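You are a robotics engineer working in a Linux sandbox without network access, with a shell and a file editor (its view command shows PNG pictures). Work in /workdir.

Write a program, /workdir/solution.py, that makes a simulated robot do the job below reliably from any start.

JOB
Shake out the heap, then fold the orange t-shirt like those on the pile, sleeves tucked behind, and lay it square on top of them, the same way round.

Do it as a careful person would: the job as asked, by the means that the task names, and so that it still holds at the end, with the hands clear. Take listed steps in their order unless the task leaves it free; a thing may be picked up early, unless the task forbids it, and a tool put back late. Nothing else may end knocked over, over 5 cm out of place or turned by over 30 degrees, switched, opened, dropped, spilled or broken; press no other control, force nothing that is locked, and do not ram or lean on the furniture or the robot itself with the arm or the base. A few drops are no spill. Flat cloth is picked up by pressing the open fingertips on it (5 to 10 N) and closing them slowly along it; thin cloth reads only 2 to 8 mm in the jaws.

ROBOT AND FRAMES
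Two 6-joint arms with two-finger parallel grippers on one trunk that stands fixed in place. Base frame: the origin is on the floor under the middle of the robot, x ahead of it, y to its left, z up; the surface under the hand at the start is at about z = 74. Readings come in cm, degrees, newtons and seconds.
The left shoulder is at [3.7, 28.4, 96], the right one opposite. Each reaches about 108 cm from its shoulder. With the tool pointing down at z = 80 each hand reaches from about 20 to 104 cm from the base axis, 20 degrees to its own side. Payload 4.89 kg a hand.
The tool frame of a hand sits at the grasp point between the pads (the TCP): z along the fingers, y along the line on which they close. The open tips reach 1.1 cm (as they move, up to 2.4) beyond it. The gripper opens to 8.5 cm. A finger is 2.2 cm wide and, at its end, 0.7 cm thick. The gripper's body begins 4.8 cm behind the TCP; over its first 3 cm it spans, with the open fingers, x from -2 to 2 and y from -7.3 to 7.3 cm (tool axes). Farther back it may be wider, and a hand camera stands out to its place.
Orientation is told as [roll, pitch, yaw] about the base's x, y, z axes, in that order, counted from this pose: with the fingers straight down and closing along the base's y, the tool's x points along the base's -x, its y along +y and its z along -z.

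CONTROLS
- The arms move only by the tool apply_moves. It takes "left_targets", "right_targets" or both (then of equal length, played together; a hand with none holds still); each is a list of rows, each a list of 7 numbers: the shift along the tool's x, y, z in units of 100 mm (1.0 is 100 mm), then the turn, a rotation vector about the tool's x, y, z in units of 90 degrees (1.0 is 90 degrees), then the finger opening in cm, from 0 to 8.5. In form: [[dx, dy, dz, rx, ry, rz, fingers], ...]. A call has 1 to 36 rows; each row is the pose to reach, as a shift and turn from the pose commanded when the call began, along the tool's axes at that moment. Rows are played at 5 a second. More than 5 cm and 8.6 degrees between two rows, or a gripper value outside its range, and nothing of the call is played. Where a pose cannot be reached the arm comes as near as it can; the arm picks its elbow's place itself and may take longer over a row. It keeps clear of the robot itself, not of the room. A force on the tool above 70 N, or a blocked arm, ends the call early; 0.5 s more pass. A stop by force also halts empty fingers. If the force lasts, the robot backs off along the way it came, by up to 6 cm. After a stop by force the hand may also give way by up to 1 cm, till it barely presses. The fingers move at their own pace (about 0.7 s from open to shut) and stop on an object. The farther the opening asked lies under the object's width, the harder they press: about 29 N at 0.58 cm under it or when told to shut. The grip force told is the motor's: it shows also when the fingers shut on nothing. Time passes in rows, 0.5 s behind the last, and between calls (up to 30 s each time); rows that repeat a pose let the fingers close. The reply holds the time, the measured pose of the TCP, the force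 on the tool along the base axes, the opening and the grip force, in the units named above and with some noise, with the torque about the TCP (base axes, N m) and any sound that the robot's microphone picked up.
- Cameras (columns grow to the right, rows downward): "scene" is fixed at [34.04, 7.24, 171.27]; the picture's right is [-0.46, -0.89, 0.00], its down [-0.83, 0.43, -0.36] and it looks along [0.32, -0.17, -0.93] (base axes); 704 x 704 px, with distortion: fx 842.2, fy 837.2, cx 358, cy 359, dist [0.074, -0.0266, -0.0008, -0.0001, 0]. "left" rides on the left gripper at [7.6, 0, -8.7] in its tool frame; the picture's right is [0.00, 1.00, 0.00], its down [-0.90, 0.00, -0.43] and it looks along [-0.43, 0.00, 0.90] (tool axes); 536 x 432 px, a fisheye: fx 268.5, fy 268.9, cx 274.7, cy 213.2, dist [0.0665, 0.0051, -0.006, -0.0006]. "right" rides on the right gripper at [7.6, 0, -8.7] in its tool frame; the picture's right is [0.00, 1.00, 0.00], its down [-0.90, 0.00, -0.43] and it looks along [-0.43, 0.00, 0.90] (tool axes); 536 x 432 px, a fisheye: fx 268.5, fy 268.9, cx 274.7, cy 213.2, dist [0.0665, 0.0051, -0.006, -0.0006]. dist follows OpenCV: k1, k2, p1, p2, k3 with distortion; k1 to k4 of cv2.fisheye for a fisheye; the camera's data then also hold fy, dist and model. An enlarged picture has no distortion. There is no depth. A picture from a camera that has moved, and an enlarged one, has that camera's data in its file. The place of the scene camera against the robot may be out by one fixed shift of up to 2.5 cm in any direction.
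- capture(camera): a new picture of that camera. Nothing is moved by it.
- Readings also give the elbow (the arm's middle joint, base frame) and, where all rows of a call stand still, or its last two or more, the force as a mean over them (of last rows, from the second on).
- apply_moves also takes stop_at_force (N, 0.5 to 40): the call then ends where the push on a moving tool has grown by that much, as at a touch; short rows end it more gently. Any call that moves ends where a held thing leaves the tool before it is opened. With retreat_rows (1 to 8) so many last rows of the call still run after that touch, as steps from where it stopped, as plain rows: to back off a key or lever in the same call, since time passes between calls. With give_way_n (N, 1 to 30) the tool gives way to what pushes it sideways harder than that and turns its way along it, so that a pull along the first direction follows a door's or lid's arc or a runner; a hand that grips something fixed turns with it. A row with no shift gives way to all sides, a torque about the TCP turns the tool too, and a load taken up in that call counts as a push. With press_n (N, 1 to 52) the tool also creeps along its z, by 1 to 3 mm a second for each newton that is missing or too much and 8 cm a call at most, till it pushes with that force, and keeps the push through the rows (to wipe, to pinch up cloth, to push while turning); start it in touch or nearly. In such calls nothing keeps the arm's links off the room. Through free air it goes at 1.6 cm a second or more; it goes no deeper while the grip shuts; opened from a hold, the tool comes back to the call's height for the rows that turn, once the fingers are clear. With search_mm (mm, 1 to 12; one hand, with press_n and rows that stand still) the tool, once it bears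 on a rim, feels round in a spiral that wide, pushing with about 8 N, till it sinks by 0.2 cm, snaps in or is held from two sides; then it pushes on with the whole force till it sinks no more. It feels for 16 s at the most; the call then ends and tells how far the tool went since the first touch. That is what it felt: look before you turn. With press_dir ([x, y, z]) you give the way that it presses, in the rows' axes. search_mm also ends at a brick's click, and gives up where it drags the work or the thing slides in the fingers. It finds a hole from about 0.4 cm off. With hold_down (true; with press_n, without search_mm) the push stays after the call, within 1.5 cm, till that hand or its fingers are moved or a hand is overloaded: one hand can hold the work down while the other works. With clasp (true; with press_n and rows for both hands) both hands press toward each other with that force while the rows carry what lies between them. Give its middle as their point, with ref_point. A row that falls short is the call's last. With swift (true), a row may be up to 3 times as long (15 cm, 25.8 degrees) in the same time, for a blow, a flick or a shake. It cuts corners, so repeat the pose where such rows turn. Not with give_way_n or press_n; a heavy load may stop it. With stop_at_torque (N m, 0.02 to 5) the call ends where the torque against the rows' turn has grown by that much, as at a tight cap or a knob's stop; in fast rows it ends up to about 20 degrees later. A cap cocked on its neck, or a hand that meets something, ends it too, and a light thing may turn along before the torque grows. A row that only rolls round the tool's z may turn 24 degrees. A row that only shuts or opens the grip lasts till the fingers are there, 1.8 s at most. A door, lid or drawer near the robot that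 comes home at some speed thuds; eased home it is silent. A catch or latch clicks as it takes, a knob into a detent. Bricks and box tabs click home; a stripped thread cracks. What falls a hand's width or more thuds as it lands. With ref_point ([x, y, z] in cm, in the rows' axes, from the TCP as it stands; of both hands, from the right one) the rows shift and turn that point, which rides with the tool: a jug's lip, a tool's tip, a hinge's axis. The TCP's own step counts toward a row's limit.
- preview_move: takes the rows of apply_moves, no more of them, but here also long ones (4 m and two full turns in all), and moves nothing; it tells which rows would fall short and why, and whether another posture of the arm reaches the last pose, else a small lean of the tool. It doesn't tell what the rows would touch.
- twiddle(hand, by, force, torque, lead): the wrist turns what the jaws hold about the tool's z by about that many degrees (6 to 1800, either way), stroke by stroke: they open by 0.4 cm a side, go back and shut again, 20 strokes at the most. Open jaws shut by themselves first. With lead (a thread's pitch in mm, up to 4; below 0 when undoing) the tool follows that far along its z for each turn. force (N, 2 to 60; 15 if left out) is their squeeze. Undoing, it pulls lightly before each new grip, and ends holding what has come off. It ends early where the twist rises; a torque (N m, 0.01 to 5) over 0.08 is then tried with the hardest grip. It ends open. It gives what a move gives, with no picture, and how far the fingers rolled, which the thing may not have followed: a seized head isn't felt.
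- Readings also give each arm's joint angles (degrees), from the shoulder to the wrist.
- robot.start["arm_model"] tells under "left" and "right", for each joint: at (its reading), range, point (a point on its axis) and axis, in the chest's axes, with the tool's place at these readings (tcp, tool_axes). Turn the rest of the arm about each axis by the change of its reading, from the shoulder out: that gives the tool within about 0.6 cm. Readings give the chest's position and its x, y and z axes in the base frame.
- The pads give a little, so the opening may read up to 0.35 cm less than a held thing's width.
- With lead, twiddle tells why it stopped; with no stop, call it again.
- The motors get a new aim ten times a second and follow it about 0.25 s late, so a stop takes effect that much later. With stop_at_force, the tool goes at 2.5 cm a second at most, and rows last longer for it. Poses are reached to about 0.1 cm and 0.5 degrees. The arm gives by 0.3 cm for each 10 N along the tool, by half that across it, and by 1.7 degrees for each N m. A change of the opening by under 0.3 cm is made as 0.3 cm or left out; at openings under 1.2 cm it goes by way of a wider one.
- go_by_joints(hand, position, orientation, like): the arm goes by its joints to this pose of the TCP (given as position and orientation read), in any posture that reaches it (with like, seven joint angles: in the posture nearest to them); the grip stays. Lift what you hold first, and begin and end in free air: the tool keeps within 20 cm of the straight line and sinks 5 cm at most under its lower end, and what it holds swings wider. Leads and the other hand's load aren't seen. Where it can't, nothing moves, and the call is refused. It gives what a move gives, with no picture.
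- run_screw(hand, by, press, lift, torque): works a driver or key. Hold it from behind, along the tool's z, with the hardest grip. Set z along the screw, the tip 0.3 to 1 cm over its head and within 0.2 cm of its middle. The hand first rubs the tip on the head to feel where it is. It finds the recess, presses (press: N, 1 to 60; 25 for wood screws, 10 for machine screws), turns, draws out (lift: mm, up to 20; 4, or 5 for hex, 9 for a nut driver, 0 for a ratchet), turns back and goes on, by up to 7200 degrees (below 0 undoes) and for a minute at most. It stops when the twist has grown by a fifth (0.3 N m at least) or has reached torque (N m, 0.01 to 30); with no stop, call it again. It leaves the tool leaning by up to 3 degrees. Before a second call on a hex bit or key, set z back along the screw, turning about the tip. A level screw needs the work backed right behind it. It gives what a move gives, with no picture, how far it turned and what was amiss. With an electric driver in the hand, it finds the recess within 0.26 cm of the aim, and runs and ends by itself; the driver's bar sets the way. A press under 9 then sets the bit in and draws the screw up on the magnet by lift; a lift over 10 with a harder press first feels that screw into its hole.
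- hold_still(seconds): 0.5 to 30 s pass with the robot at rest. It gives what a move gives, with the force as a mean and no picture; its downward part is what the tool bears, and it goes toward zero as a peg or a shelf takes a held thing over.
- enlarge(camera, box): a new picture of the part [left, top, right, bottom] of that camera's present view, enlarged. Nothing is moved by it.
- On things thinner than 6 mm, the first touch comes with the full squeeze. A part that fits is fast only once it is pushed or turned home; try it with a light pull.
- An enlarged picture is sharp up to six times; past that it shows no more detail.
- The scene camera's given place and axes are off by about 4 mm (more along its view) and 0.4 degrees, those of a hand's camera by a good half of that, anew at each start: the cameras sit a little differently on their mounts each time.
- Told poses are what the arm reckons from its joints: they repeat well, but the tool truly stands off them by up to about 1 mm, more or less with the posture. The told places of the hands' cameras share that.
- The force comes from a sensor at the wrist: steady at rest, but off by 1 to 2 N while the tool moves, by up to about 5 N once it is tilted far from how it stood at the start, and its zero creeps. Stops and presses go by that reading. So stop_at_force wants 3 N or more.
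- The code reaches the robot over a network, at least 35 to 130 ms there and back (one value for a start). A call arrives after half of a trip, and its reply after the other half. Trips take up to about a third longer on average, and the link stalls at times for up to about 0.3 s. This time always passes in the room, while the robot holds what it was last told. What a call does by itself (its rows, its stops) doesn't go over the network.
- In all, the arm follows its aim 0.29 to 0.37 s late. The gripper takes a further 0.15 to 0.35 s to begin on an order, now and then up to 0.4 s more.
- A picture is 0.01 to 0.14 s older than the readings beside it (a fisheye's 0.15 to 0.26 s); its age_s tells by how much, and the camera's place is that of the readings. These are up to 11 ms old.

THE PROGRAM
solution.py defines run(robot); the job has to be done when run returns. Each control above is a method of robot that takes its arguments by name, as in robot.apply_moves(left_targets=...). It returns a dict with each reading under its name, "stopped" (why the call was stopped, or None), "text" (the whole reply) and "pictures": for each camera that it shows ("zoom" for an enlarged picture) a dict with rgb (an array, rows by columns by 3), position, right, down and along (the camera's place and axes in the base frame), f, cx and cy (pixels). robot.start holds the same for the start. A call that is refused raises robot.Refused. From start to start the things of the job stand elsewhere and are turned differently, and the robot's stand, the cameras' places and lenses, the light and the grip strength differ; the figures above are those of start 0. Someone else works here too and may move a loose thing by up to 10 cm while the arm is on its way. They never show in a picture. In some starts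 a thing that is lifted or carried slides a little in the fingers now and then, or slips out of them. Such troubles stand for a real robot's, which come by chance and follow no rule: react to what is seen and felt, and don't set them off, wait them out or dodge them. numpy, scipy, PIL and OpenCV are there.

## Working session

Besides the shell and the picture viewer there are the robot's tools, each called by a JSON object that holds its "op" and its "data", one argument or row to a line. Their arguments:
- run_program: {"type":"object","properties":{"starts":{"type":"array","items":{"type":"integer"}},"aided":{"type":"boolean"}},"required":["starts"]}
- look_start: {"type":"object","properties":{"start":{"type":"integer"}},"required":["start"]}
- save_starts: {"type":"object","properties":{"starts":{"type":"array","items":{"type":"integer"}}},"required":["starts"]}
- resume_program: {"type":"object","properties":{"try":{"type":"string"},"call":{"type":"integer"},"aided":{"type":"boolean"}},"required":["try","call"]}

Start 0 reads:
clock: 0.0
left_position: [52.11, 20.76, 111.01]
left_orientation: [0.0, 0.0, 0.1]
left_wrist_force: [0.0, 0.0, 0.0]
left_moment: [0.0, 0.0, 0.0]
left_opening: 8.51
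left_gripper_force: 0.0
left_joint angles: [9.5, -0.1, 0.0, 94.9, 94.7, 90.0, 9.5]
left_elbow: [5.79, 41.29, 138.5]
right_position: [66.32, -37.92, 109.33]
right_orientation: [-0.1, 0.0, 0.1]
right_wrist_force: [0.0, 0.0, 0.0]
right_moment: [0.0, 0.0, 0.0]
right_opening: 8.51
right_gripper_force: 0.0
right_joint angles: [-8.9, 13.5, 0.0, 82.1, 95.6, 90.1, -9.0]
right_elbow: [15.9, -42.8, 137.3]
chest position: [-0.01, -0.01, 96.0]
chest axes: [[1.0, 0.0004, 0.0], [-0.0004, 1.0, 0.0], [0.0, 0.0, 1.0]]
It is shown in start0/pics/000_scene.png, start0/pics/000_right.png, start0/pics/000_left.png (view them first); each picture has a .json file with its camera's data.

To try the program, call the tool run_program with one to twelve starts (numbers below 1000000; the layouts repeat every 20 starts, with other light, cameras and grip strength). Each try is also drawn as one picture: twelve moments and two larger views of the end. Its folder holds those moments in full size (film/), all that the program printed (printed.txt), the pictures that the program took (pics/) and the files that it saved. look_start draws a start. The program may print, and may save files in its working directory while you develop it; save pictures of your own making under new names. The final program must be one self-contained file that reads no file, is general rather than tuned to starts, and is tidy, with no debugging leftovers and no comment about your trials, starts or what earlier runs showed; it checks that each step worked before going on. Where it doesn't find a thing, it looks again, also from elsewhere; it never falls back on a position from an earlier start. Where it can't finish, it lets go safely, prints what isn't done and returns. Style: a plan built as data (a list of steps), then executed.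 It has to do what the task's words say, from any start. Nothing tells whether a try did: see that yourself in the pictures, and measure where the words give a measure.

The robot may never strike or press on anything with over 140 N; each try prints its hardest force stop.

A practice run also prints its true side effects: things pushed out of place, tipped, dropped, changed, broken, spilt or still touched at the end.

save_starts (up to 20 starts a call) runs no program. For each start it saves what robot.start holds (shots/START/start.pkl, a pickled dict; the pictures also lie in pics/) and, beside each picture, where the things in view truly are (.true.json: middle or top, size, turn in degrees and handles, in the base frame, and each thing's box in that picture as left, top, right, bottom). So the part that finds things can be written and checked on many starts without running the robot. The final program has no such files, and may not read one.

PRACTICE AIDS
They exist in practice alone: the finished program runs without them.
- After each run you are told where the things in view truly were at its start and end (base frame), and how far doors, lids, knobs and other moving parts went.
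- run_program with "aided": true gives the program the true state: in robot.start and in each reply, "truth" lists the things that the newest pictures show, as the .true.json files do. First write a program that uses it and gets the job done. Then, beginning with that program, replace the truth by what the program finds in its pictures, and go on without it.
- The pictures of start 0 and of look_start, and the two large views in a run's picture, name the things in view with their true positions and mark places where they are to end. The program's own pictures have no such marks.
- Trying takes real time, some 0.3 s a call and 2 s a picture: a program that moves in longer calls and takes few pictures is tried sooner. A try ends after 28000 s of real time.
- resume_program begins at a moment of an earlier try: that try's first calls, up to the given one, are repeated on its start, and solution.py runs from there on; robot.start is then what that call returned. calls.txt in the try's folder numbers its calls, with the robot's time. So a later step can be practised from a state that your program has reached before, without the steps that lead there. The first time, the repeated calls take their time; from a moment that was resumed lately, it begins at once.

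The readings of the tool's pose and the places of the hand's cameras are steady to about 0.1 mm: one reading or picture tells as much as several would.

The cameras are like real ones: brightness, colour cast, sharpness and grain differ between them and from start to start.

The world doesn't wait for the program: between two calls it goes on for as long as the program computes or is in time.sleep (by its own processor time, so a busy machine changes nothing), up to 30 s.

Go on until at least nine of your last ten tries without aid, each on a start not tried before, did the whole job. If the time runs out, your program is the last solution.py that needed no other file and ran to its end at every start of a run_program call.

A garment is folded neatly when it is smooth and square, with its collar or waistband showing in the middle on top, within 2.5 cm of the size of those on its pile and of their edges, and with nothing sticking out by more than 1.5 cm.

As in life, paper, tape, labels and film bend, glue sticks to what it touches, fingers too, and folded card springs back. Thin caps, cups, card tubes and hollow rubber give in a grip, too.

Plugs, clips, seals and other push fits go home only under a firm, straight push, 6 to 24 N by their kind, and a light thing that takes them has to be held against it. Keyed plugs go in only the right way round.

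```bash
cd /workdir; ls -laR . | head -50; cat start0/pics/*.json; nproc; free -g; python3 -c "import cv2, scipy, numpy; print(cv2.__version__, scipy.__version__, numpy.__version__)"
```

```text
.:
total 16
drwxr-xr-x  4 agent agent 4096 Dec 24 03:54 .
drwxr-xr-x 22 root  root  4096 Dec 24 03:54 ..
drwxr-xr-x  2 agent agent 4096 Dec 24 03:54 pics
drwxr-xr-x  3 agent agent 4096 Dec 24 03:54 start0

./pics:
total 8
drwxr-xr-x 2 agent agent 4096 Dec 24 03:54 .
drwxr-xr-x 4 agent agent 4096 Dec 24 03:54 ..

./start0:
total 12
drwxr-xr-x 3 agent agent 4096 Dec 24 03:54 .
drwxr-xr-x 4 agent agent 4096 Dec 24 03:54 ..
drwxr-xr-x 2 agent agent 4096 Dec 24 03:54 pics

./start0/pics:
total 1172
drwxr-xr-x 2 agent agent   4096 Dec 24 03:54 .
drwxr-xr-x 3 agent agent   4096 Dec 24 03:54 ..
-rw-r--r-- 1 agent agent    269 Jan  1  1970 000_left.json
-rw-r--r-- 1 agent agent 301440 Jan  1  1970 000_left.png
-rw-r--r-- 1 agent agent    269 Jan  1  1970 000_right.json
-rw-r--r-- 1 agent agent 245967 Jan  1  1970 000_right.png
-rw-r--r-- 1 agent agent    274 Jan  1  1970 000_scene.json
-rw-r--r-- 1 agent agent 625556 Jan  1  1970 000_scene.png
{"position": [44.59, 20.82, 119.73], "right": [-0.0022, 1.0, 0.0008], "down": [0.9034, 0.0017, 0.4287], "along": [0.4287, 0.0017, -0.9034], "f": 268.5, "cx": 274.7, "cy": 213.2, "fy": 268.9, "dist": [0.0665, 0.0051, -0.006, -0.0006], "model": "fisheye", "age_s": 0.245}{"position": [58.68, -37.78, 117.95], "right": [-0.0018, 1.0, -0.0018], "down": [0.903, 0.0024, 0.4296], "along": [0.4296, -0.0008, -0.903], "f": 268.5, "cx": 274.7, "cy": 213.2, "fy": 268.9, "dist": [0.0665, 0.0051, -0.006, -0.0006], "model": "fisheye", "age_s": 0.23}{"position": [34.04, 7.24, 171.27], "right": [-0.4608, -0.8875, 0.0], "down": [-0.8279, 0.4298, -0.3603], "along": [0.3198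, -0.166, -0.9328], "f": 842.2, "cx": 358.0, "cy": 359.0, "fy": 837.2, "dist": [0.074, -0.0266, -0.0008, -0.0001, 0], "model": "radial", "age_s": 0.091}2
               total        used        free      shared  buff/cache   available
Mem:               3           0           3           0           0           3
Swap:              0           0           0
4.12.0 1.16.1 2.3.5
```

View /workdir/start0/pics/000_scene.png

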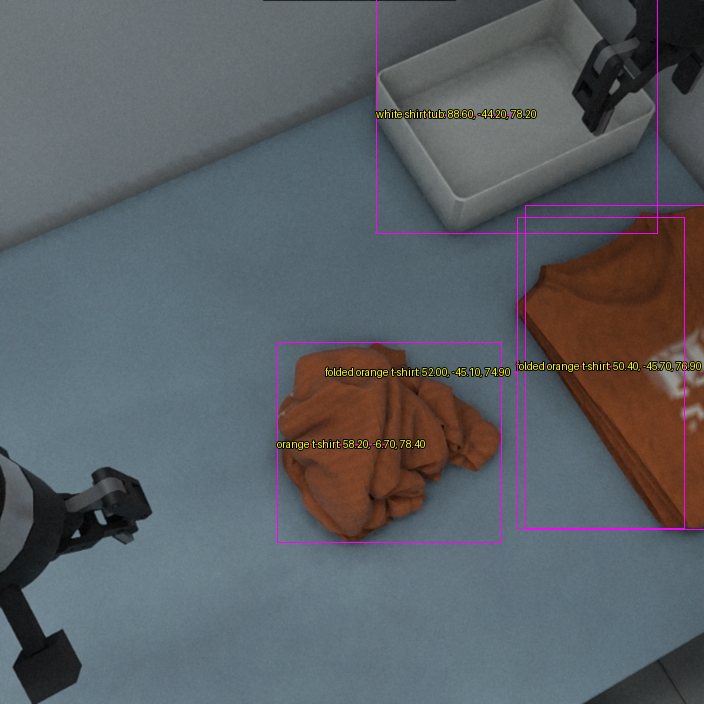

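View /workdir/start0/pics/000_right.png

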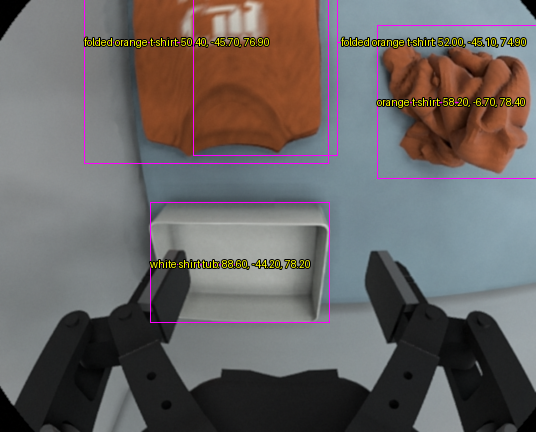

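View /workdir/start0/pics/000_left.png

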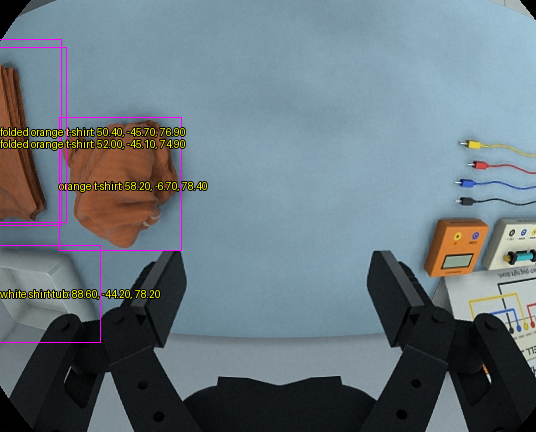

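{"op": "save_starts", "data": {
  "starts": [0,1,2,3,4,5,6,7,8,9,10,11,12,13,14,15,16,17,18,19]
}}

```text
shots/0: start.pkl, pics/000_scene.true.json, pics/000_right.true.json, pics/000_left.true.json
shots/1: start.pkl, pics/000_scene.true.json, pics/000_right.true.json, pics/000_left.true.json
shots/2: start.pkl, pics/000_scene.true.json, pics/000_right.true.json, pics/000_left.true.json
shots/3: start.pkl, pics/000_scene.true.json, pics/000_right.true.json, pics/000_left.true.json
shots/4: start.pkl, pics/000_scene.true.json, pics/000_right.true.json, pics/000_left.true.json
shots/5: start.pkl, pics/000_scene.true.json, pics/000_right.true.json, pics/000_left.true.json
shots/6: start.pkl, pics/000_scene.true.json, pics/000_right.true.json, pics/000_left.true.json
shots/7: start.pkl, pics/000_scene.true.json, pics/000_right.true.json, pics/000_left.true.json
shots/8: start.pkl, pics/000_scene.true.json, pics/000_right.true.json, pics/000_left.true.json
shots/9: start.pkl, pics/000_scene.true.json, pics/000_right.true.json, pics/000_left.true.json
shots/10: start.pkl, pics/000_scene.true.json, pics/000_right.true.json, pics/000_left.true.json
shots/11: start.pkl, pics/000_scene.true.json, pics/000_right.true.json, pics/000_left.true.json
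shots/12: start.pkl, pics/000_scene.true.json, pics/000_right.true.json, pics/000_left.true.json
shots/13: start.pkl, pics/000_scene.true.json, pics/000_right.true.json, pics/000_left.true.json
shots/14: start.pkl, pics/000_scene.true.json, pics/000_right.true.json, pics/000_left.true.json
shots/15: start.pkl, pics/000_scene.true.json, pics/000_right.true.json, pics/000_left.true.json
shots/16: start.pkl, pics/000_scene.true.json, pics/000_right.true.json, pics/000_left.true.json
shots/17: start.pkl, pics/000_scene.true.json, pics/000_right.true.json, pics/000_left.true.json
shots/18: start.pkl, pics/000_scene.true.json, pics/000_right.true.json, pics/000_left.true.json
shots/19: start.pkl, pics/000_scene.true.json, pics/000_right.true.json, pics/000_left.true.json
```

```bash
cd /workdir; ls shots/0/pics; cat shots/0/pics/*.true.json; python3 -c "
import pickle, numpy as np
s=pickle.load(open('shots/0/start.pkl','rb'))
for k,v in s.items():
    if k=='pictures':
        for c,p in v.items(): print(c,{a:(b if a!='rgb' else b.shape) for a,b in p.items()})
    else: print(k,':',v)
"
mkdir -p dev; cat > dev/mont.py <<'E'
import sys,cv2,numpy as np
def mont(files,cols,w,out,labels=None):
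    ims=[]
    for i,f in enumerate(files):
        im=cv2.imread(f) if isinstance(f,str) else f
        im=cv2.resize(im,(w,int(im.shape[0]*w/im.shape[1])),interpolation=cv2.INTER_AREA)
        cv2.putText(im,labels[i] if labels else str(i),(4,16),0,0.5,(0,255,255),1)
        ims.append(im)
    h=max(i.shape[0] for i in ims)
    rows=(len(ims)+cols-1)//cols
    M=np.zeros((rows*h,cols*w,3),np.uint8)
    for i,im in enumerate(ims):
        M[i//cols*h:i//cols*h+im.shape[0],i%cols*w:i%cols*w+w]=im
    cv2.imwrite(out,M)
if __name__=='__main__':
    mont(sys.argv[4:],int(sys.argv[1]),int(sys.argv[2]),sys.argv[3],['/'.join(f.split('/')[-3:]) for f in sys.argv[4:]])
E
for c in scene left right; do python3 dev/mont.py 5 380 dev/m_$c.png $(for i in $(seq 0 19); do echo shots/$i/pics/000_$c.png; done); done
```

```text
000_left.json
000_left.png
000_left.true.json
000_right.json
000_right.png
000_right.true.json
000_scene.json
000_scene.png
000_scene.true.json
{"time_s": 0.0, "things": [{"name": "orange t-shirt", "centre": [58.2, -6.7, 78.4], "corners": [[49.1, 0.4, 74.3], [51.6, -21.2, 74.7], [69.1, -13.9, 75.0], [64.5, 0.8, 80.1]], "top_z": 88.4, "own_corners": [[48.8, -7.5, 74.4], [59.2, -4.9, 74.2], [50.2, -19.3, 75.2], [51.3, -0.8, 74.1]], "lies_open": 0.12, "neck": [69.1, -9.9, 74.5], "box": [59, 117, 181, 250]}, {"name": "folded orange t-shirt", "centre": [50.4, -45.7, 76.9], "size": [28.6, 37.2, 2.0], "yaw": -88.0, "tilt": 0, "foot_top_z": [76.0, 77.9], "box": [-54, 39, 61, 225]}, {"name": "folded orange t-shirt", "centre": [52.0, -45.1, 74.9], "size": [28.6, 37.2, 2.0], "yaw": -90.0, "tilt": 0, "foot_top_z": [73.6, 76.2], "box": [-14, 47, 66, 222]}, {"name": "white shirt tub", "centre": [88.6, -44.2, 78.2], "size": [29.0, 22.0, 8.4], "yaw": -90.0, "tilt": 0, "foot_top_z":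 [74.0, 82.4], "box": [-19, 245, 100, 342]}]}{"time_s": 0.0, "things": [{"name": "orange t-shirt", "centre": [58.2, -6.7, 78.4], "corners": [[49.1, 0.4, 74.3], [51.6, -21.2, 74.7], [69.1, -13.9, 75.0], [64.5, 0.8, 80.1]], "top_z": 88.4, "own_corners": [[48.8, -7.5, 74.4], [59.2, -4.9, 74.2], [50.2, -19.3, 75.2], [51.3, -0.8, 74.1]], "lies_open": 0.12, "neck": [69.1, -9.9, 74.5], "box": [377, 25, 543, 178]}, {"name": "folded orange t-shirt", "centre": [50.4, -45.7, 76.9], "size": [28.6, 37.2, 2.0], "yaw": -88.0, "tilt": 0, "foot_top_z": [76.0, 77.9], "box": [84, -79, 328, 163]}, {"name": "folded orange t-shirt", "centre": [52.0, -45.1, 74.9], "size": [28.6, 37.2, 2.0], "yaw": -90.0, "tilt": 0, "foot_top_z": [73.6, 76.2], "box": [193, -65, 337, 155]}, {"name": "white shirt tub", "centre": [88.6, -44.2, 78.2], "size": [29.0, 22.0, 8.4], "yaw": -90.0, "tilt": 0, "foot_top_z": [74.0, 82.4], "box": [150, 202, 329, 322]}]}{"time_s": 0.0, "things": [{"name": "orange t-shirt", "centre": [58.2, -6.7, 78.4], "corners": [[49.1, 0.4, 74.3], [51.6, -21.2, 74.7], [69.1, -13.9, 75.0], [64.5, 0.8, 80.1]], "top_z": 88.4, "own_corners": [[48.8, -7.5, 74.4], [59.2, -4.9, 74.2], [50.2, -19.3, 75.2], [51.3, -0.8, 74.1]], "lies_open": 0.12, "neck": [69.1, -9.9, 74.5], "box": [277, 342, 501, 542]}, {"name": "folded orange t-shirt", "centre": [50.4, -45.7, 76.9], "size": [28.6, 37.2, 2.0], "yaw": -88.0, "tilt": 0, "foot_top_z": [76.0, 77.9], "box": [525, 205, 719, 529]}, {"name": "folded orange t-shirt", "centre": [52.0, -45.1, 74.9], "size": [28.6, 37.2, 2.0], "yaw": -90.0, "tilt": 0, "foot_top_z": [73.6, 76.2], "box": [517, 217, 684, 528]}, {"name": "white shirt tub", "centre": [88.6, -44.2, 78.2], "size": [29.0, 22.0, 8.4], "yaw": -90.0, "tilt": 0, "foot_top_z": [74.0, 82.4], "box": [376, -2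, 657, 233]}]}stopped : None
text : clock: 0.0
left_position: [52.11, 20.76, 111.01]
left_orientation: [0.0, 0.0, 0.1]
left_wrist_force: [0.0, 0.0, 0.0]
left_moment: [0.0, 0.0, 0.0]
left_opening: 8.51
left_gripper_force: 0.0
left_joint angles: [9.5, -0.1, 0.0, 94.9, 94.7, 90.0, 9.5]
left_elbow: [5.79, 41.29, 138.5]
right_position: [66.32, -37.92, 109.33]
right_orientation: [-0.1, 0.0, 0.1]
right_wrist_force: [0.0, 0.0, 0.0]
right_moment: [0.0, 0.0, 0.0]
right_opening: 8.51
right_gripper_force: 0.0
right_joint angles: [-8.9, 13.5, 0.0, 82.1, 95.6, 90.1, -9.0]
right_elbow: [15.9, -42.8, 137.3]
chest position: [-0.01, -0.01, 96.0]
chest axes: [[1.0, 0.0004, 0.0], [-0.0004, 1.0, 0.0], [0.0, 0.0, 1.0]]
clock : 0.0
left_position : [52.11, 20.76, 111.01]
left_orientation : [0.0, 0.0, 0.1]
left_wrist_force : [0.0, 0.0, 0.0]
left_moment : [0.0, 0.0, 0.0]
left_opening : 8.51
left_gripper_force : 0.0
left_joint angles : [9.5, -0.1, 0.0, 94.9, 94.7, 90.0, 9.5]
left_elbow : [5.79, 41.29, 138.5]
right_position : [66.32, -37.92, 109.33]
right_orientation : [-0.1, 0.0, 0.1]
right_wrist_force : [0.0, 0.0, 0.0]
right_moment : [0.0, 0.0, 0.0]
right_opening : 8.51
right_gripper_force : 0.0
right_joint angles : [-8.9, 13.5, 0.0, 82.1, 95.6, 90.1, -9.0]
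right_elbow : [15.9, -42.8, 137.3]
chest position : [-0.01, -0.01, 96.0]
chest axes : [[1.0, 0.0004, 0.0], [-0.0004, 1.0, 0.0], [0.0, 0.0, 1.0]]
scene {'position': array([ 34.04,   7.24, 171.27]), 'right': array([-0.4608, -0.8875,  0.    ]), 'down': array([-0.8279,  0.4298, -0.3603]), 'along': array([ 0.3198, -0.166 , -0.9328]), 'f': 842.2, 'cx': 358.0, 'cy': 359.0, 'fy': 837.2, 'dist': array([ 0.074 , -0.0266, -0.0008, -0.0001,  0.    ]), 'model': 'radial', 'age_s': 0.091, 'rgb': (704, 704, 3)}
right {'position': array([ 58.68, -37.78, 117.95]), 'right': array([-0.0018,  1.    , -0.0018]), 'down': array([0.903 , 0.0024, 0.4296]), 'along': array([ 4.296e-01, -8.000e-04, -9.030e-01]), 'f': 268.5, 'cx': 274.7, 'cy': 213.2, 'fy': 268.9, 'dist': array([ 0.0665,  0.0051, -0.006 , -0.0006]), 'model': 'fisheye', 'age_s': 0.23, 'rgb': (432, 536, 3)}
left {'position': array([ 44.59,  20.82, 119.73]), 'right': array([-2.2e-03,  1.0e+00,  8.0e-04]), 'down': array([0.9034, 0.0017, 0.4287]), 'along': array([ 0.4287,  0.0017, -0.9034]), 'f': 268.5, 'cx': 274.7, 'cy': 213.2, 'fy': 268.9, 'dist': array([ 0.0665,  0.0051, -0.006 , -0.0006]), 'model': 'fisheye', 'age_s': 0.245, 'rgb': (432, 536, 3)}
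arm_model : {'left': {'at': [9.48, -0.05, 0.0, 94.85, 94.75, 90.03, 9.55], 'range': [[-170.0, 170.0], [-95.0, 112.0], [0.0, 0.0], [2.0, 164.0], [-66.0, 273.0], [-170.0, 170.0], [-175.0, 175.0]], 'point': [[6.0, 42.0, 0.0], [3.73, 28.39, 0.0], [3.73, 28.39, 0.0], [5.85, 41.32, 42.5], [44.37, 34.88, 39.22], [42.28, 22.35, 39.22], [52.14, 20.71, 29.21]], 'axis': [[0.0, 0.0, -1.0], [0.1647, 0.9863, 0.0], [0.0, 0.0, 0.0], [0.1647, 0.9863, 0.0], [-0.1647, -0.9863, 0.0], [0.9863, -0.1647, -0.0009], [0.0008, -0.0006, 1.0]], 'slides': [False, False, False, False, False, False, False], 'tcp': [52.13, 20.72, 15.01], 'tool_axes': [[-1.0, -0.0011, 0.0008], [-0.0011, 1.0, 0.0006], [-0.0008, 0.0006, -1.0]]}, 'right': {'at': [-8.92, 13.51, 0.0, 82.05, 95.59, 90.11, -8.96], 'range': [[-170.0, 170.0], [-95.0, 112.0], [0.0, 0.0], [2.0, 164.0], [-66.0, 273.0], [-170.0, 170.0], [-175.0, 175.0]], 'point': [[6.0, -42.0, 0.0], [8.14, -28.37, 0.0], [8.14, -28.37, 0.0], [15.91, -42.85, 41.32], [54.46, -48.9, 37.53], [56.43, -36.35, 37.53], [66.31, -37.93, 27.53]], 'axis': [[0.0, 0.0, 1.0], [0.1551, 0.9879, 0.0], [0.0, 0.0, 0.0], [0.1551, 0.9879, 0.0], [-0.1551, -0.9879, 0.0], [-0.9879, 0.1551, -0.0005], [0.0002, -0.0021, -1.0]], 'slides': [False, False, False, False, False, False, False], 'tcp': [66.31, -37.95, 13.33], 'tool_axes': [[-1.0, -0.0006, -0.0002], [-0.0006, 1.0, -0.0021], [0.0002, -0.0021, -1.0]]}}
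```

View /workdir/dev/m_scene.png

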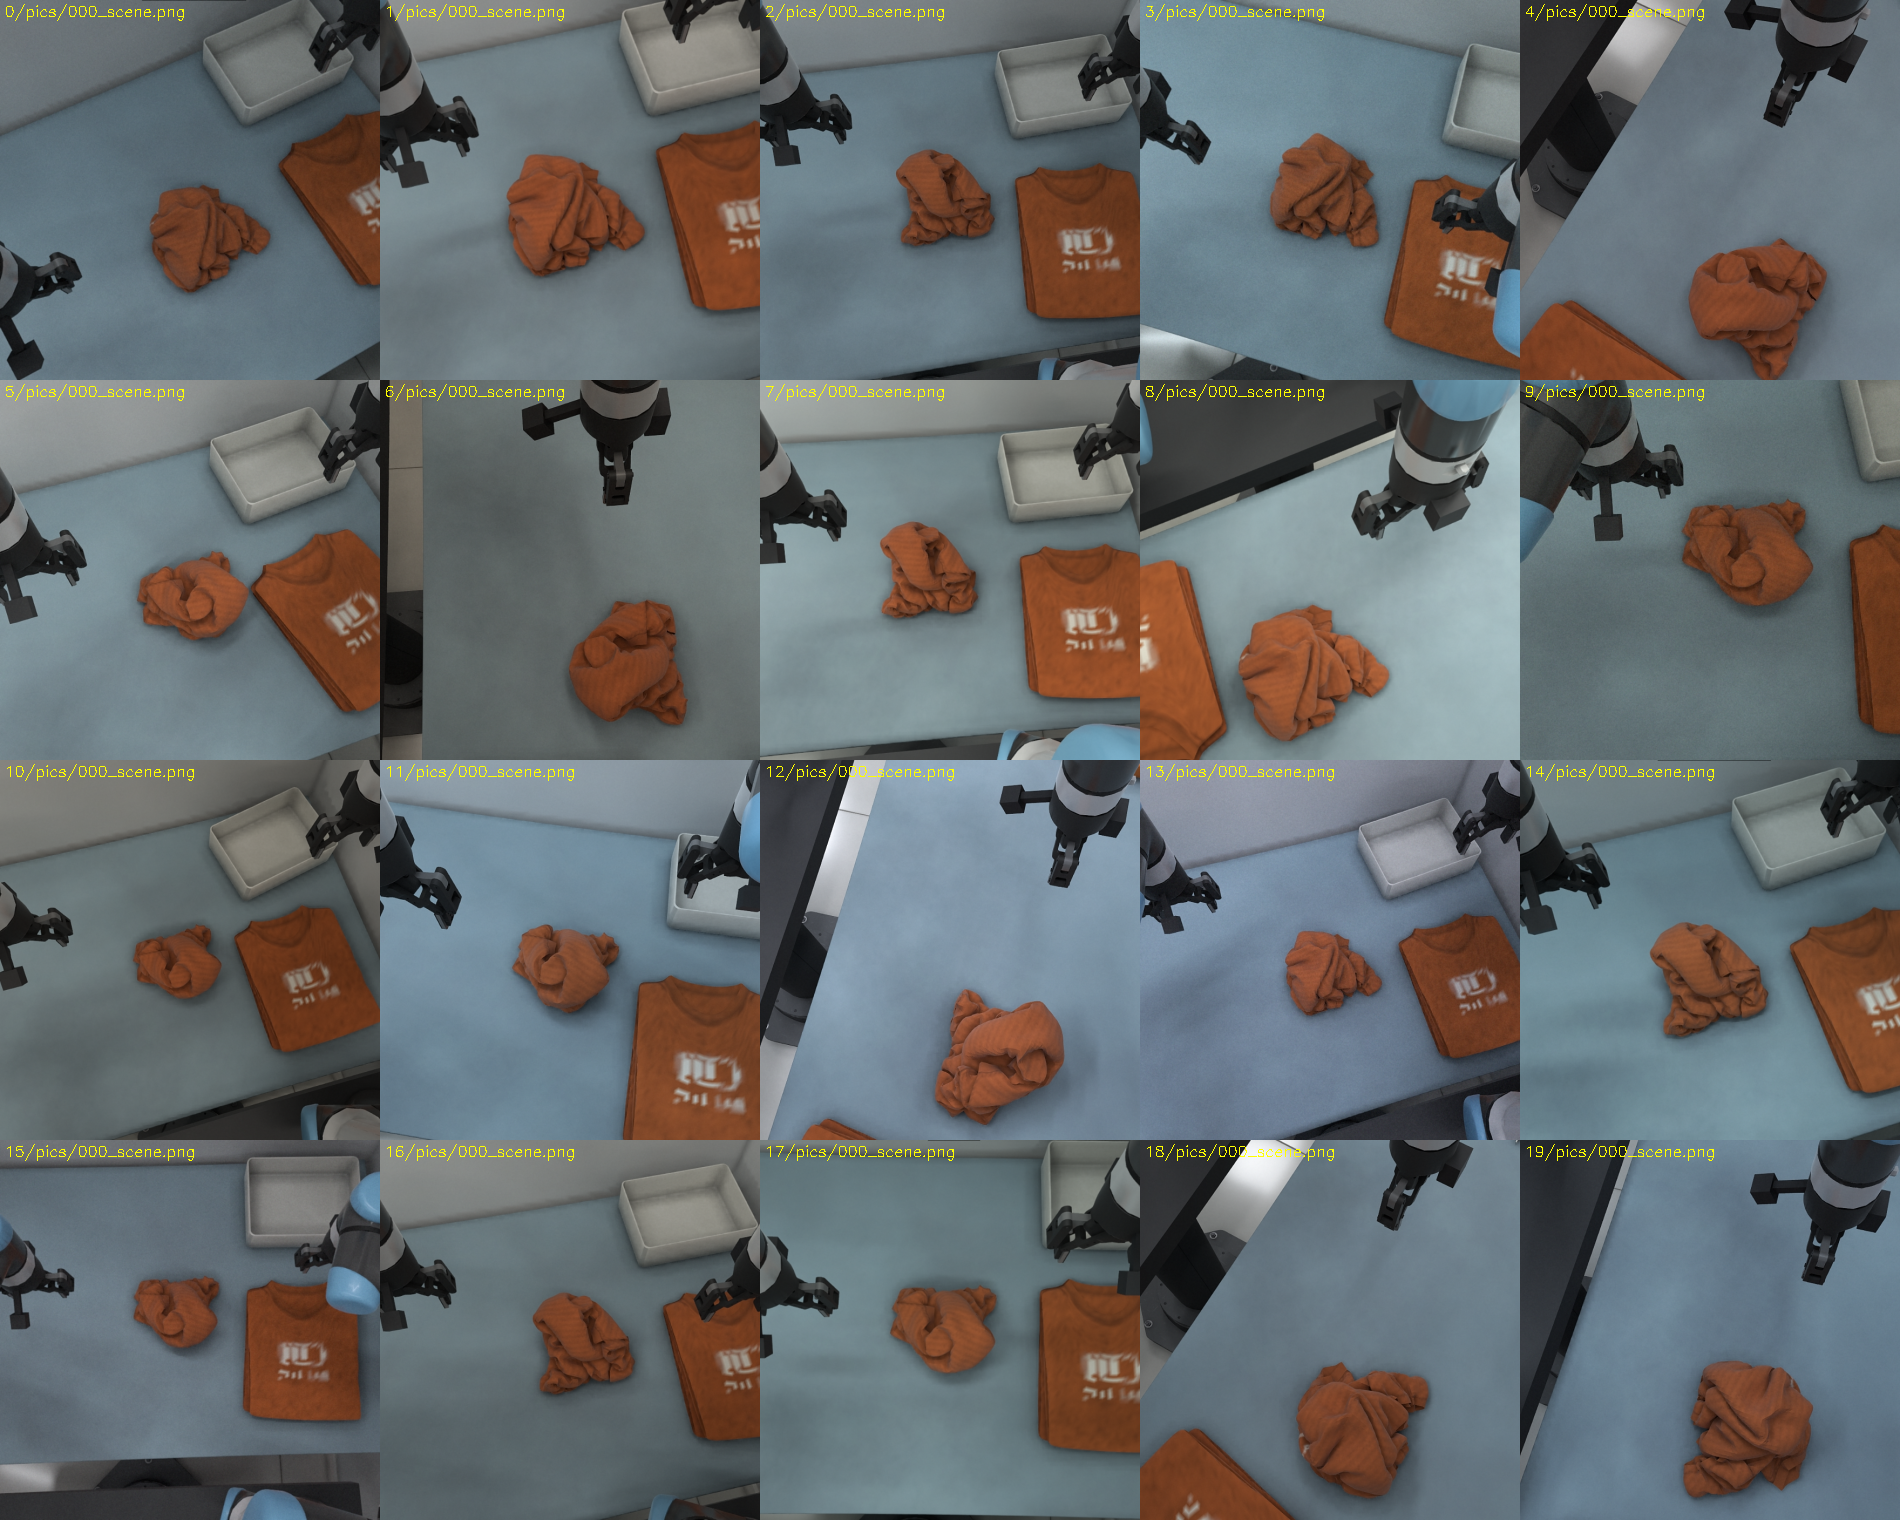

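```bash
cd /workdir; python3 -c "
import pickle, json, numpy as np
for i in range(20):
    s=pickle.load(open(f'shots/{i}/start.pkl','rb'))
    th={}
    for c in ['scene','left','right']:
        for t in json.load(open(f'shots/{i}/pics/000_{c}.true.json'))['things']:
            th[(t['name'],tuple(t['centre']))]=t
    p=s['pictures']['scene']
    print(i,'cam',p['position'],p['along'].round(2),p['f'],'L',s['left_position'],'R',s['right_position'],s['chest position'], s['pictures']['left']['f'], s['pictures']['left']['rgb'].shape)
    for k,t in th.items():
        if t['name']=='orange t-shirt': print('   ',t['centre'],t['own_corners'],t['neck'],t['top_z'])
        else: print('   ',t['name'][:8],t['centre'],t['size'],t['yaw'],t['foot_top_z'],end='')
    print()
"
```

```text
0 cam [ 34.04   7.24 171.27] [ 0.32 -0.17 -0.93] 842.2 L [52.11, 20.76, 111.01] R [66.32, -37.92, 109.33] [-0.01, -0.01, 96.0] 268.5 (432, 536, 3)
    [58.2, -6.7, 78.4] [[48.8, -7.5, 74.4], [59.2, -4.9, 74.2], [50.2, -19.3, 75.2], [51.3, -0.8, 74.1]] [69.1, -9.9, 74.5] 88.4
    folded o [50.4, -45.7, 76.9] [28.6, 37.2, 2.0] -88.0 [76.0, 77.9]    folded o [52.0, -45.1, 74.9] [28.6, 37.2, 2.0] -90.0 [73.6, 76.2]    white sh [88.6, -44.2, 78.2] [29.0, 22.0, 8.4] -90.0 [74.0, 82.4]
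1 cam [ 22.12  -4.5  163.5 ] [ 0.39 -0.11 -0.91] 909.5 L [55.82, 5.2, 104.32] R [61.94, -36.12, 109.97] [0.0, 0.0, 96.0] 268.5 (432, 536, 3)
    [53.2, -11.7, 78.4] [[43.8, -12.5, 74.4], [54.2, -9.9, 74.2], [45.2, -24.3, 75.2], [46.3, -5.8, 74.1]] [64.1, -14.9, 74.5] 88.4
    folded o [46.0, -46.1, 76.9] [28.6, 37.2, 2.0] -95.0 [76.0, 77.9]    folded o [47.7, -46.4, 74.9] [28.6, 37.2, 2.0] -98.0 [73.6, 76.2]    white sh [81.9, -49.8, 78.2] [29.0, 22.0, 8.4] -90.0 [74.0, 82.4]
2 cam [ 21.14 -11.51 166.51] [ 0.36 -0.05 -0.93] 737.0 L [55.6, 6.88, 108.42] R [59.84, -45.95, 104.84] [0.01, 0.0, 96.0] 268.5 (432, 536, 3)
    [53.2, -14.2, 79.4] [[45.0, -10.2, 74.2], [47.5, -12.0, 74.2], [44.4, -19.0, 76.6], [45.5, -18.3, 74.1]] [56.2, -15.1, 82.7] 90.6
    folded o [40.8, -44.2, 76.9] [28.6, 37.2, 2.0] -95.0 [76.0, 77.9]    white sh [80.3, -47.9, 78.2] [29.0, 22.0, 8.4] -88.0 [74.0, 82.4]    folded o [42.5, -44.5, 74.9] [28.6, 37.2, 2.0] -98.0 [73.6, 76.2]
3 cam [ 34.95 -16.86 161.92] [ 0.32  0.09 -0.94] 774.3 L [54.53, 13.0, 104.66] R [53.65, -32.98, 107.4] [0.0, -0.01, 96.02] 268.5 (432, 536, 3)
    [63.2, -6.7, 78.4] [[53.8, -7.5, 74.4], [64.2, -4.9, 74.2], [55.2, -19.3, 75.2], [56.3, -0.8, 74.1]] [74.1, -9.9, 74.5] 88.4
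    folded o [57.7, -40.3, 76.9] [28.6, 37.2, 2.0] -87.0 [76.0, 77.9]    folded o [59.2, -39.6, 74.9] [28.6, 37.2, 2.0] -90.0 [73.6, 76.2]
4 cam [ 62.25 -33.73 165.68] [-0.13  0.24 -0.96] 950.1 L [56.02, -1.83, 106.03] R [51.99, -52.93, 104.36] [-0.0, 0.01, 95.99] 268.5 (432, 536, 3)
    [64.8, -23.8, 79.4] [[73.0, -27.7, 74.2], [70.5, -25.9, 74.2], [73.6, -18.9, 76.6], [72.5, -19.7, 74.1]] [61.8, -22.8, 82.7] 90.6
    folded o [51.7, -54.5, 76.9] [28.6, 37.2, 2.0] -93.0 [76.0, 77.9]    folded o [53.4, -54.7, 74.9] [28.6, 37.2, 2.0] -96.0 [73.6, 76.2]
5 cam [ 21.9   -1.8  164.07] [ 0.44 -0.15 -0.89] 800.9 L [55.15, 9.94, 108.62] R [60.33, -42.28, 107.99] [0.01, -0.01, 96.0] 268.5 (432, 536, 3)
    [59.8, -13.8, 79.4] [[68.0, -17.8, 74.2], [65.5, -16.0, 74.2], [68.6, -9.0, 76.6], [67.5, -9.7, 74.1]] [56.8, -12.8, 82.7] 90.6
    folded o [47.6, -44.6, 76.9] [28.6, 37.2, 2.0] -75.0 [76.0, 77.9]    folded o [48.8, -43.5, 74.9] [28.6, 37.2, 2.0] -78.0 [73.6, 76.2]    white sh [87.6, -46.5, 78.2] [29.0, 22.0, 8.4] -85.0 [74.0, 82.4]
6 cam [ 47.01 -22.63 168.19] [ 0.02  0.29 -0.96] 950.1 L [55.59, 6.62, 110.49] R [46.79, -41.82, 112.36] [-0.01, 0.0, 96.01] 268.5 (432, 536, 3)
    [59.8, -13.8, 79.4] [[68.0, -17.7, 74.2], [65.5, -15.9, 74.2], [68.6, -8.9, 76.6], [67.5, -9.7, 74.1]] [56.8, -12.8, 82.7] 90.6
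    folded o [45.6, -45.0, 76.9] [28.6, 37.2, 2.0] -92.0 [76.0, 77.9]    folded o [47.3, -44.9, 74.9] [28.6, 37.2, 2.0] -95.0 [73.6, 76.2]
7 cam [ 17.1  -17.19 165.84] [ 0.39 -0.03 -0.92] 752.4 L [47.31, 3.57, 110.54] R [55.33, -45.58, 110.87] [0.01, 0.01, 96.0] 268.5 (432, 536, 3)
    [53.2, -14.2, 79.4] [[45.0, -10.2, 74.2], [47.5, -12.0, 74.2], [44.4, -19.0, 76.6], [45.5, -18.3, 74.1]] [56.2, -15.1, 82.7] 90.6
    folded o [41.3, -49.3, 76.9] [28.6, 37.2, 2.0] -93.0 [76.0, 77.9]    folded o [43.0, -49.3, 74.9] [28.6, 37.2, 2.0] -95.0 [73.6, 76.2]    white sh [79.2, -49.5, 78.2] [29.0, 22.0, 8.4] -88.0 [74.0, 82.4]
8 cam [ 64.86 -14.7  168.57] [-0.26  0.12 -0.96] 950.1 L [47.25, 3.98, 111.67] R [64.03, -43.75, 110.19] [0.01, -0.01, 95.99] 268.5 (432, 536, 3)
    [54.8, -16.3, 78.4] [[64.2, -15.4, 74.4], [53.8, -18.1, 74.2], [62.9, -3.7, 75.2], [61.7, -22.2, 74.1]] [43.9, -13.1, 74.5] 88.4
    white sh [81.4, -49.0, 78.2] [29.0, 22.0, 8.4] -100.0 [74.0, 82.4]    folded o [42.0, -43.7, 76.9] [28.6, 37.2, 2.0] -95.0 [76.0, 77.9]    folded o [43.6, -44.0, 74.9] [28.6, 37.2, 2.0] -97.0 [73.6, 76.2]
9 cam [ 30.77  -7.14 165.11] [ 0.21 -0.01 -0.98] 950.1 L [55.96, 2.59, 104.67] R [50.89, -45.49, 104.08] [-0.0, -0.02, 96.01] 268.5 (432, 536, 3)
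    [54.8, -13.8, 79.4] [[63.0, -17.7, 74.2], [60.5, -15.9, 74.2], [63.6, -8.9, 76.6], [62.5, -9.7, 74.1]] [51.8, -12.8, 82.7] 90.6
    folded o [41.1, -46.8, 76.9] [28.6, 37.2, 2.0] -90.0 [76.0, 77.9]    folded o [42.8, -46.4, 74.9] [28.6, 37.2, 2.0] -93.0 [73.6, 76.2]    white sh [80.8, -49.4, 78.2] [29.0, 22.0, 8.4] -82.0 [74.0, 82.4]
10 cam [ 29.7   -4.81 172.8 ] [ 0.28 -0.08 -0.96] 688.1 L [54.19, 14.19, 112.55] R [58.33, -41.56, 113.28] [0.01, -0.01, 95.99] 268.5 (432, 536, 3)
    [54.8, -8.8, 79.4] [[63.0, -12.8, 74.2], [60.5, -11.0, 74.2], [63.6, -4.0, 76.6], [62.5, -4.7, 74.1]] [51.8, -7.8, 82.7] 90.6
    folded o [44.0, -40.5, 76.9] [28.6, 37.2, 2.0] -87.0 [76.0, 77.9]    folded o [45.5, -39.8, 74.9] [28.6, 37.2, 2.0] -90.0 [73.6, 76.2]    white sh [82.0, -44.0, 78.2] [29.0, 22.0, 8.4] -77.0 [74.0, 82.4]
11 cam [ 21.11 -22.11 161.03] [ 0.46  0.08 -0.89] 798.4 L [47.29, 3.19, 112.5] R [59.78, -37.85, 109.64] [-0.0, -0.0, 96.02] 268.5 (432, 536, 3)
    [59.8, -13.8, 79.4] [[68.0, -17.7, 74.2], [65.5, -15.9, 74.2], [68.6, -8.9, 76.6], [67.5, -9.7, 74.1]] [56.8, -12.8, 82.7] 90.6
    folded o [44.7, -44.8, 76.9] [28.6, 37.2, 2.0] -88.0 [76.0, 77.9]    folded o [46.5, -44.3, 74.9] [28.6, 37.2, 2.0] -91.0 [73.6, 76.2]    white sh [86.6, -49.7, 78.2] [29.0, 22.0, 8.4] -89.0 [74.0, 82.4]
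12 cam [ 53.85 -28.54 170.13] [-0.06  0.27 -0.96] 950.1 L [60.37, 9.31, 102.96] R [54.96, -45.77, 111.07] [0.01, 0.0, 96.0] 268.5 (432, 536, 3)
    [58.3, -19.2, 79.4] [[50.0, -15.2, 74.2], [52.5, -17.0, 74.2], [49.4, -24.0, 76.6], [50.5, -23.3, 74.1]] [61.2, -20.1, 82.7] 90.6
    folded o [45.6, -52.0, 76.9] [28.6, 37.2, 2.0] -98.0 [76.0, 77.9]    folded o [47.2, -52.0, 74.9] [28.6, 37.2, 2.0] -101.0 [73.6, 76.2]
13 cam [ 24.41  -0.3  169.92] [ 0.35 -0.1  -0.93] 680.4 L [63.45, 16.89, 105.19] R [59.96, -42.41, 109.18] [0.01, 0.01, 96.0] 268.5 (432, 536, 3)
    [53.2, -6.7, 78.4] [[43.8, -7.6, 74.4], [54.2, -4.9, 74.2], [45.1, -19.3, 75.2], [46.3, -0.8, 74.1]] [64.1, -9.9, 74.5] 88.4
    folded o [41.2, -43.3, 76.9] [28.6, 37.2, 2.0] -89.0 [76.0, 77.9]    folded o [42.9, -42.8, 74.9] [28.6, 37.2, 2.0] -91.0 [73.6, 76.2]    white sh [82.9, -43.9, 78.2] [29.0, 22.0, 8.4] -84.0 [74.0, 82.4]
14 cam [ 19.55   1.23 163.38] [ 0.42 -0.13 -0.9 ] 847.6 L [55.02, 10.63, 111.71] R [60.02, -36.19, 107.34] [-0.01, 0.0, 96.0] 268.5 (432, 536, 3)
    [53.2, -9.2, 79.4] [[45.0, -5.2, 74.2], [47.5, -7.0, 74.2], [44.4, -14.0, 76.6], [45.5, -13.3, 74.1]] [56.2, -10.1, 82.7] 90.6
    folded o [41.9, -42.1, 76.9] [28.6, 37.2, 2.0] -88.0 [76.0, 77.9]    folded o [43.6, -41.5, 74.9] [28.6, 37.2, 2.0] -91.0 [73.6, 76.2]    white sh [84.0, -41.6, 78.2] [29.0, 22.0, 8.4] -86.0 [74.0, 82.4]
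15 cam [ 25.76 -15.17 204.71] [ 0.22 -0.01 -0.98] 950.1 L [54.96, 10.89, 111.26] R [59.37, -44.72, 108.87] [0.0, 0.01, 96.0] 268.5 (432, 536, 3)
    [59.8, -13.8, 79.4] [[68.0, -17.8, 74.2], [65.5, -16.0, 74.2], [68.6, -9.0, 76.6], [67.5, -9.7, 74.1]] [56.8, -12.8, 82.7] 90.6
    folded o [49.3, -45.6, 76.9] [28.6, 37.2, 2.0] -93.0 [76.0, 77.9]    folded o [51.0, -45.7, 74.9] [28.6, 37.2, 2.0] -96.0 [73.6, 76.2]    white sh [88.3, -47.9, 78.2] [29.0, 22.0, 8.4] -91.0 [74.0, 82.4]
16 cam [ 17.26 -13.76 162.67] [ 0.41 -0.09 -0.91] 749.4 L [55.89, 4.28, 102.72] R [43.96, -45.96, 103.37] [-0.0, -0.02, 95.99] 268.5 (432, 536, 3)
    [53.3, -24.2, 79.4] [[45.0, -20.2, 74.2], [47.5, -22.0, 74.2], [44.4, -29.0, 76.6], [45.5, -28.3, 74.1]] [56.2, -25.1, 82.7] 90.6
    folded o [44.2, -58.3, 76.9] [28.6, 37.2, 2.0] -94.0 [76.0, 77.9]    folded o [45.8, -58.4, 74.9] [28.6, 37.2, 2.0] -96.0 [73.6, 76.2]
17 cam [ 32.98 -11.09 167.03] [ 0.25  0.   -0.97] 822.4 L [54.69, 12.24, 104.11] R [59.98, -29.49, 113.14] [0.0, -0.01, 96.0] 268.5 (432, 536, 3)
    [59.8, -8.8, 79.4] [[68.0, -12.7, 74.2], [65.5, -10.9, 74.2], [68.6, -3.9, 76.6], [67.5, -4.7, 74.1]] [56.8, -7.8, 82.7] 90.6
    folded o [53.4, -43.4, 76.9] [28.6, 37.2, 2.0] -91.0 [76.0, 77.9]    folded o [55.1, -43.2, 74.9] [28.6, 37.2, 2.0] -93.0 [73.6, 76.2]
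18 cam [ 64.48 -27.23 168.98] [-0.13  0.22 -0.97] 950.1 L [55.58, 7.36, 105.53] R [52.49, -51.03, 108.21] [-0.01, 0.01, 96.0] 268.5 (432, 536, 3)
    [64.9, -21.2, 78.4] [[74.2, -20.4, 74.4], [63.8, -23.1, 74.2], [72.9, -8.7, 75.2], [71.7, -27.2, 74.1]] [53.9, -18.1, 74.5] 88.4
    folded o [53.3, -51.6, 76.9] [28.6, 37.2, 2.0] -99.0 [76.0, 77.9]    folded o [54.8, -51.5, 74.9] [28.6, 37.2, 2.0] -102.0 [73.6, 76.2]
19 cam [ 50.95 -34.83 166.87] [-0.07  0.28 -0.96] 950.1 L [56.06, -0.76, 104.77] R [54.37, -50.65, 101.93] [-0.01, 0.01, 96.0] 268.5 (432, 536, 3)
    [53.2, -21.7, 78.4] [[43.8, -22.5, 74.4], [54.3, -19.9, 74.2], [45.2, -34.3, 75.2], [46.3, -15.8, 74.1]] [64.1, -24.9, 74.5] 88.4
    folded o [43.8, -59.8, 76.9] [28.6, 37.2, 2.0] -88.0 [76.0, 77.9]    folded o [45.4, -59.2, 74.9] [28.6, 37.2, 2.0] -90.0 [73.6, 76.2]    white sh [83.6, -57.9, 78.2] [29.0, 22.0, 8.4] -94.0 [74.0, 82.4]
```

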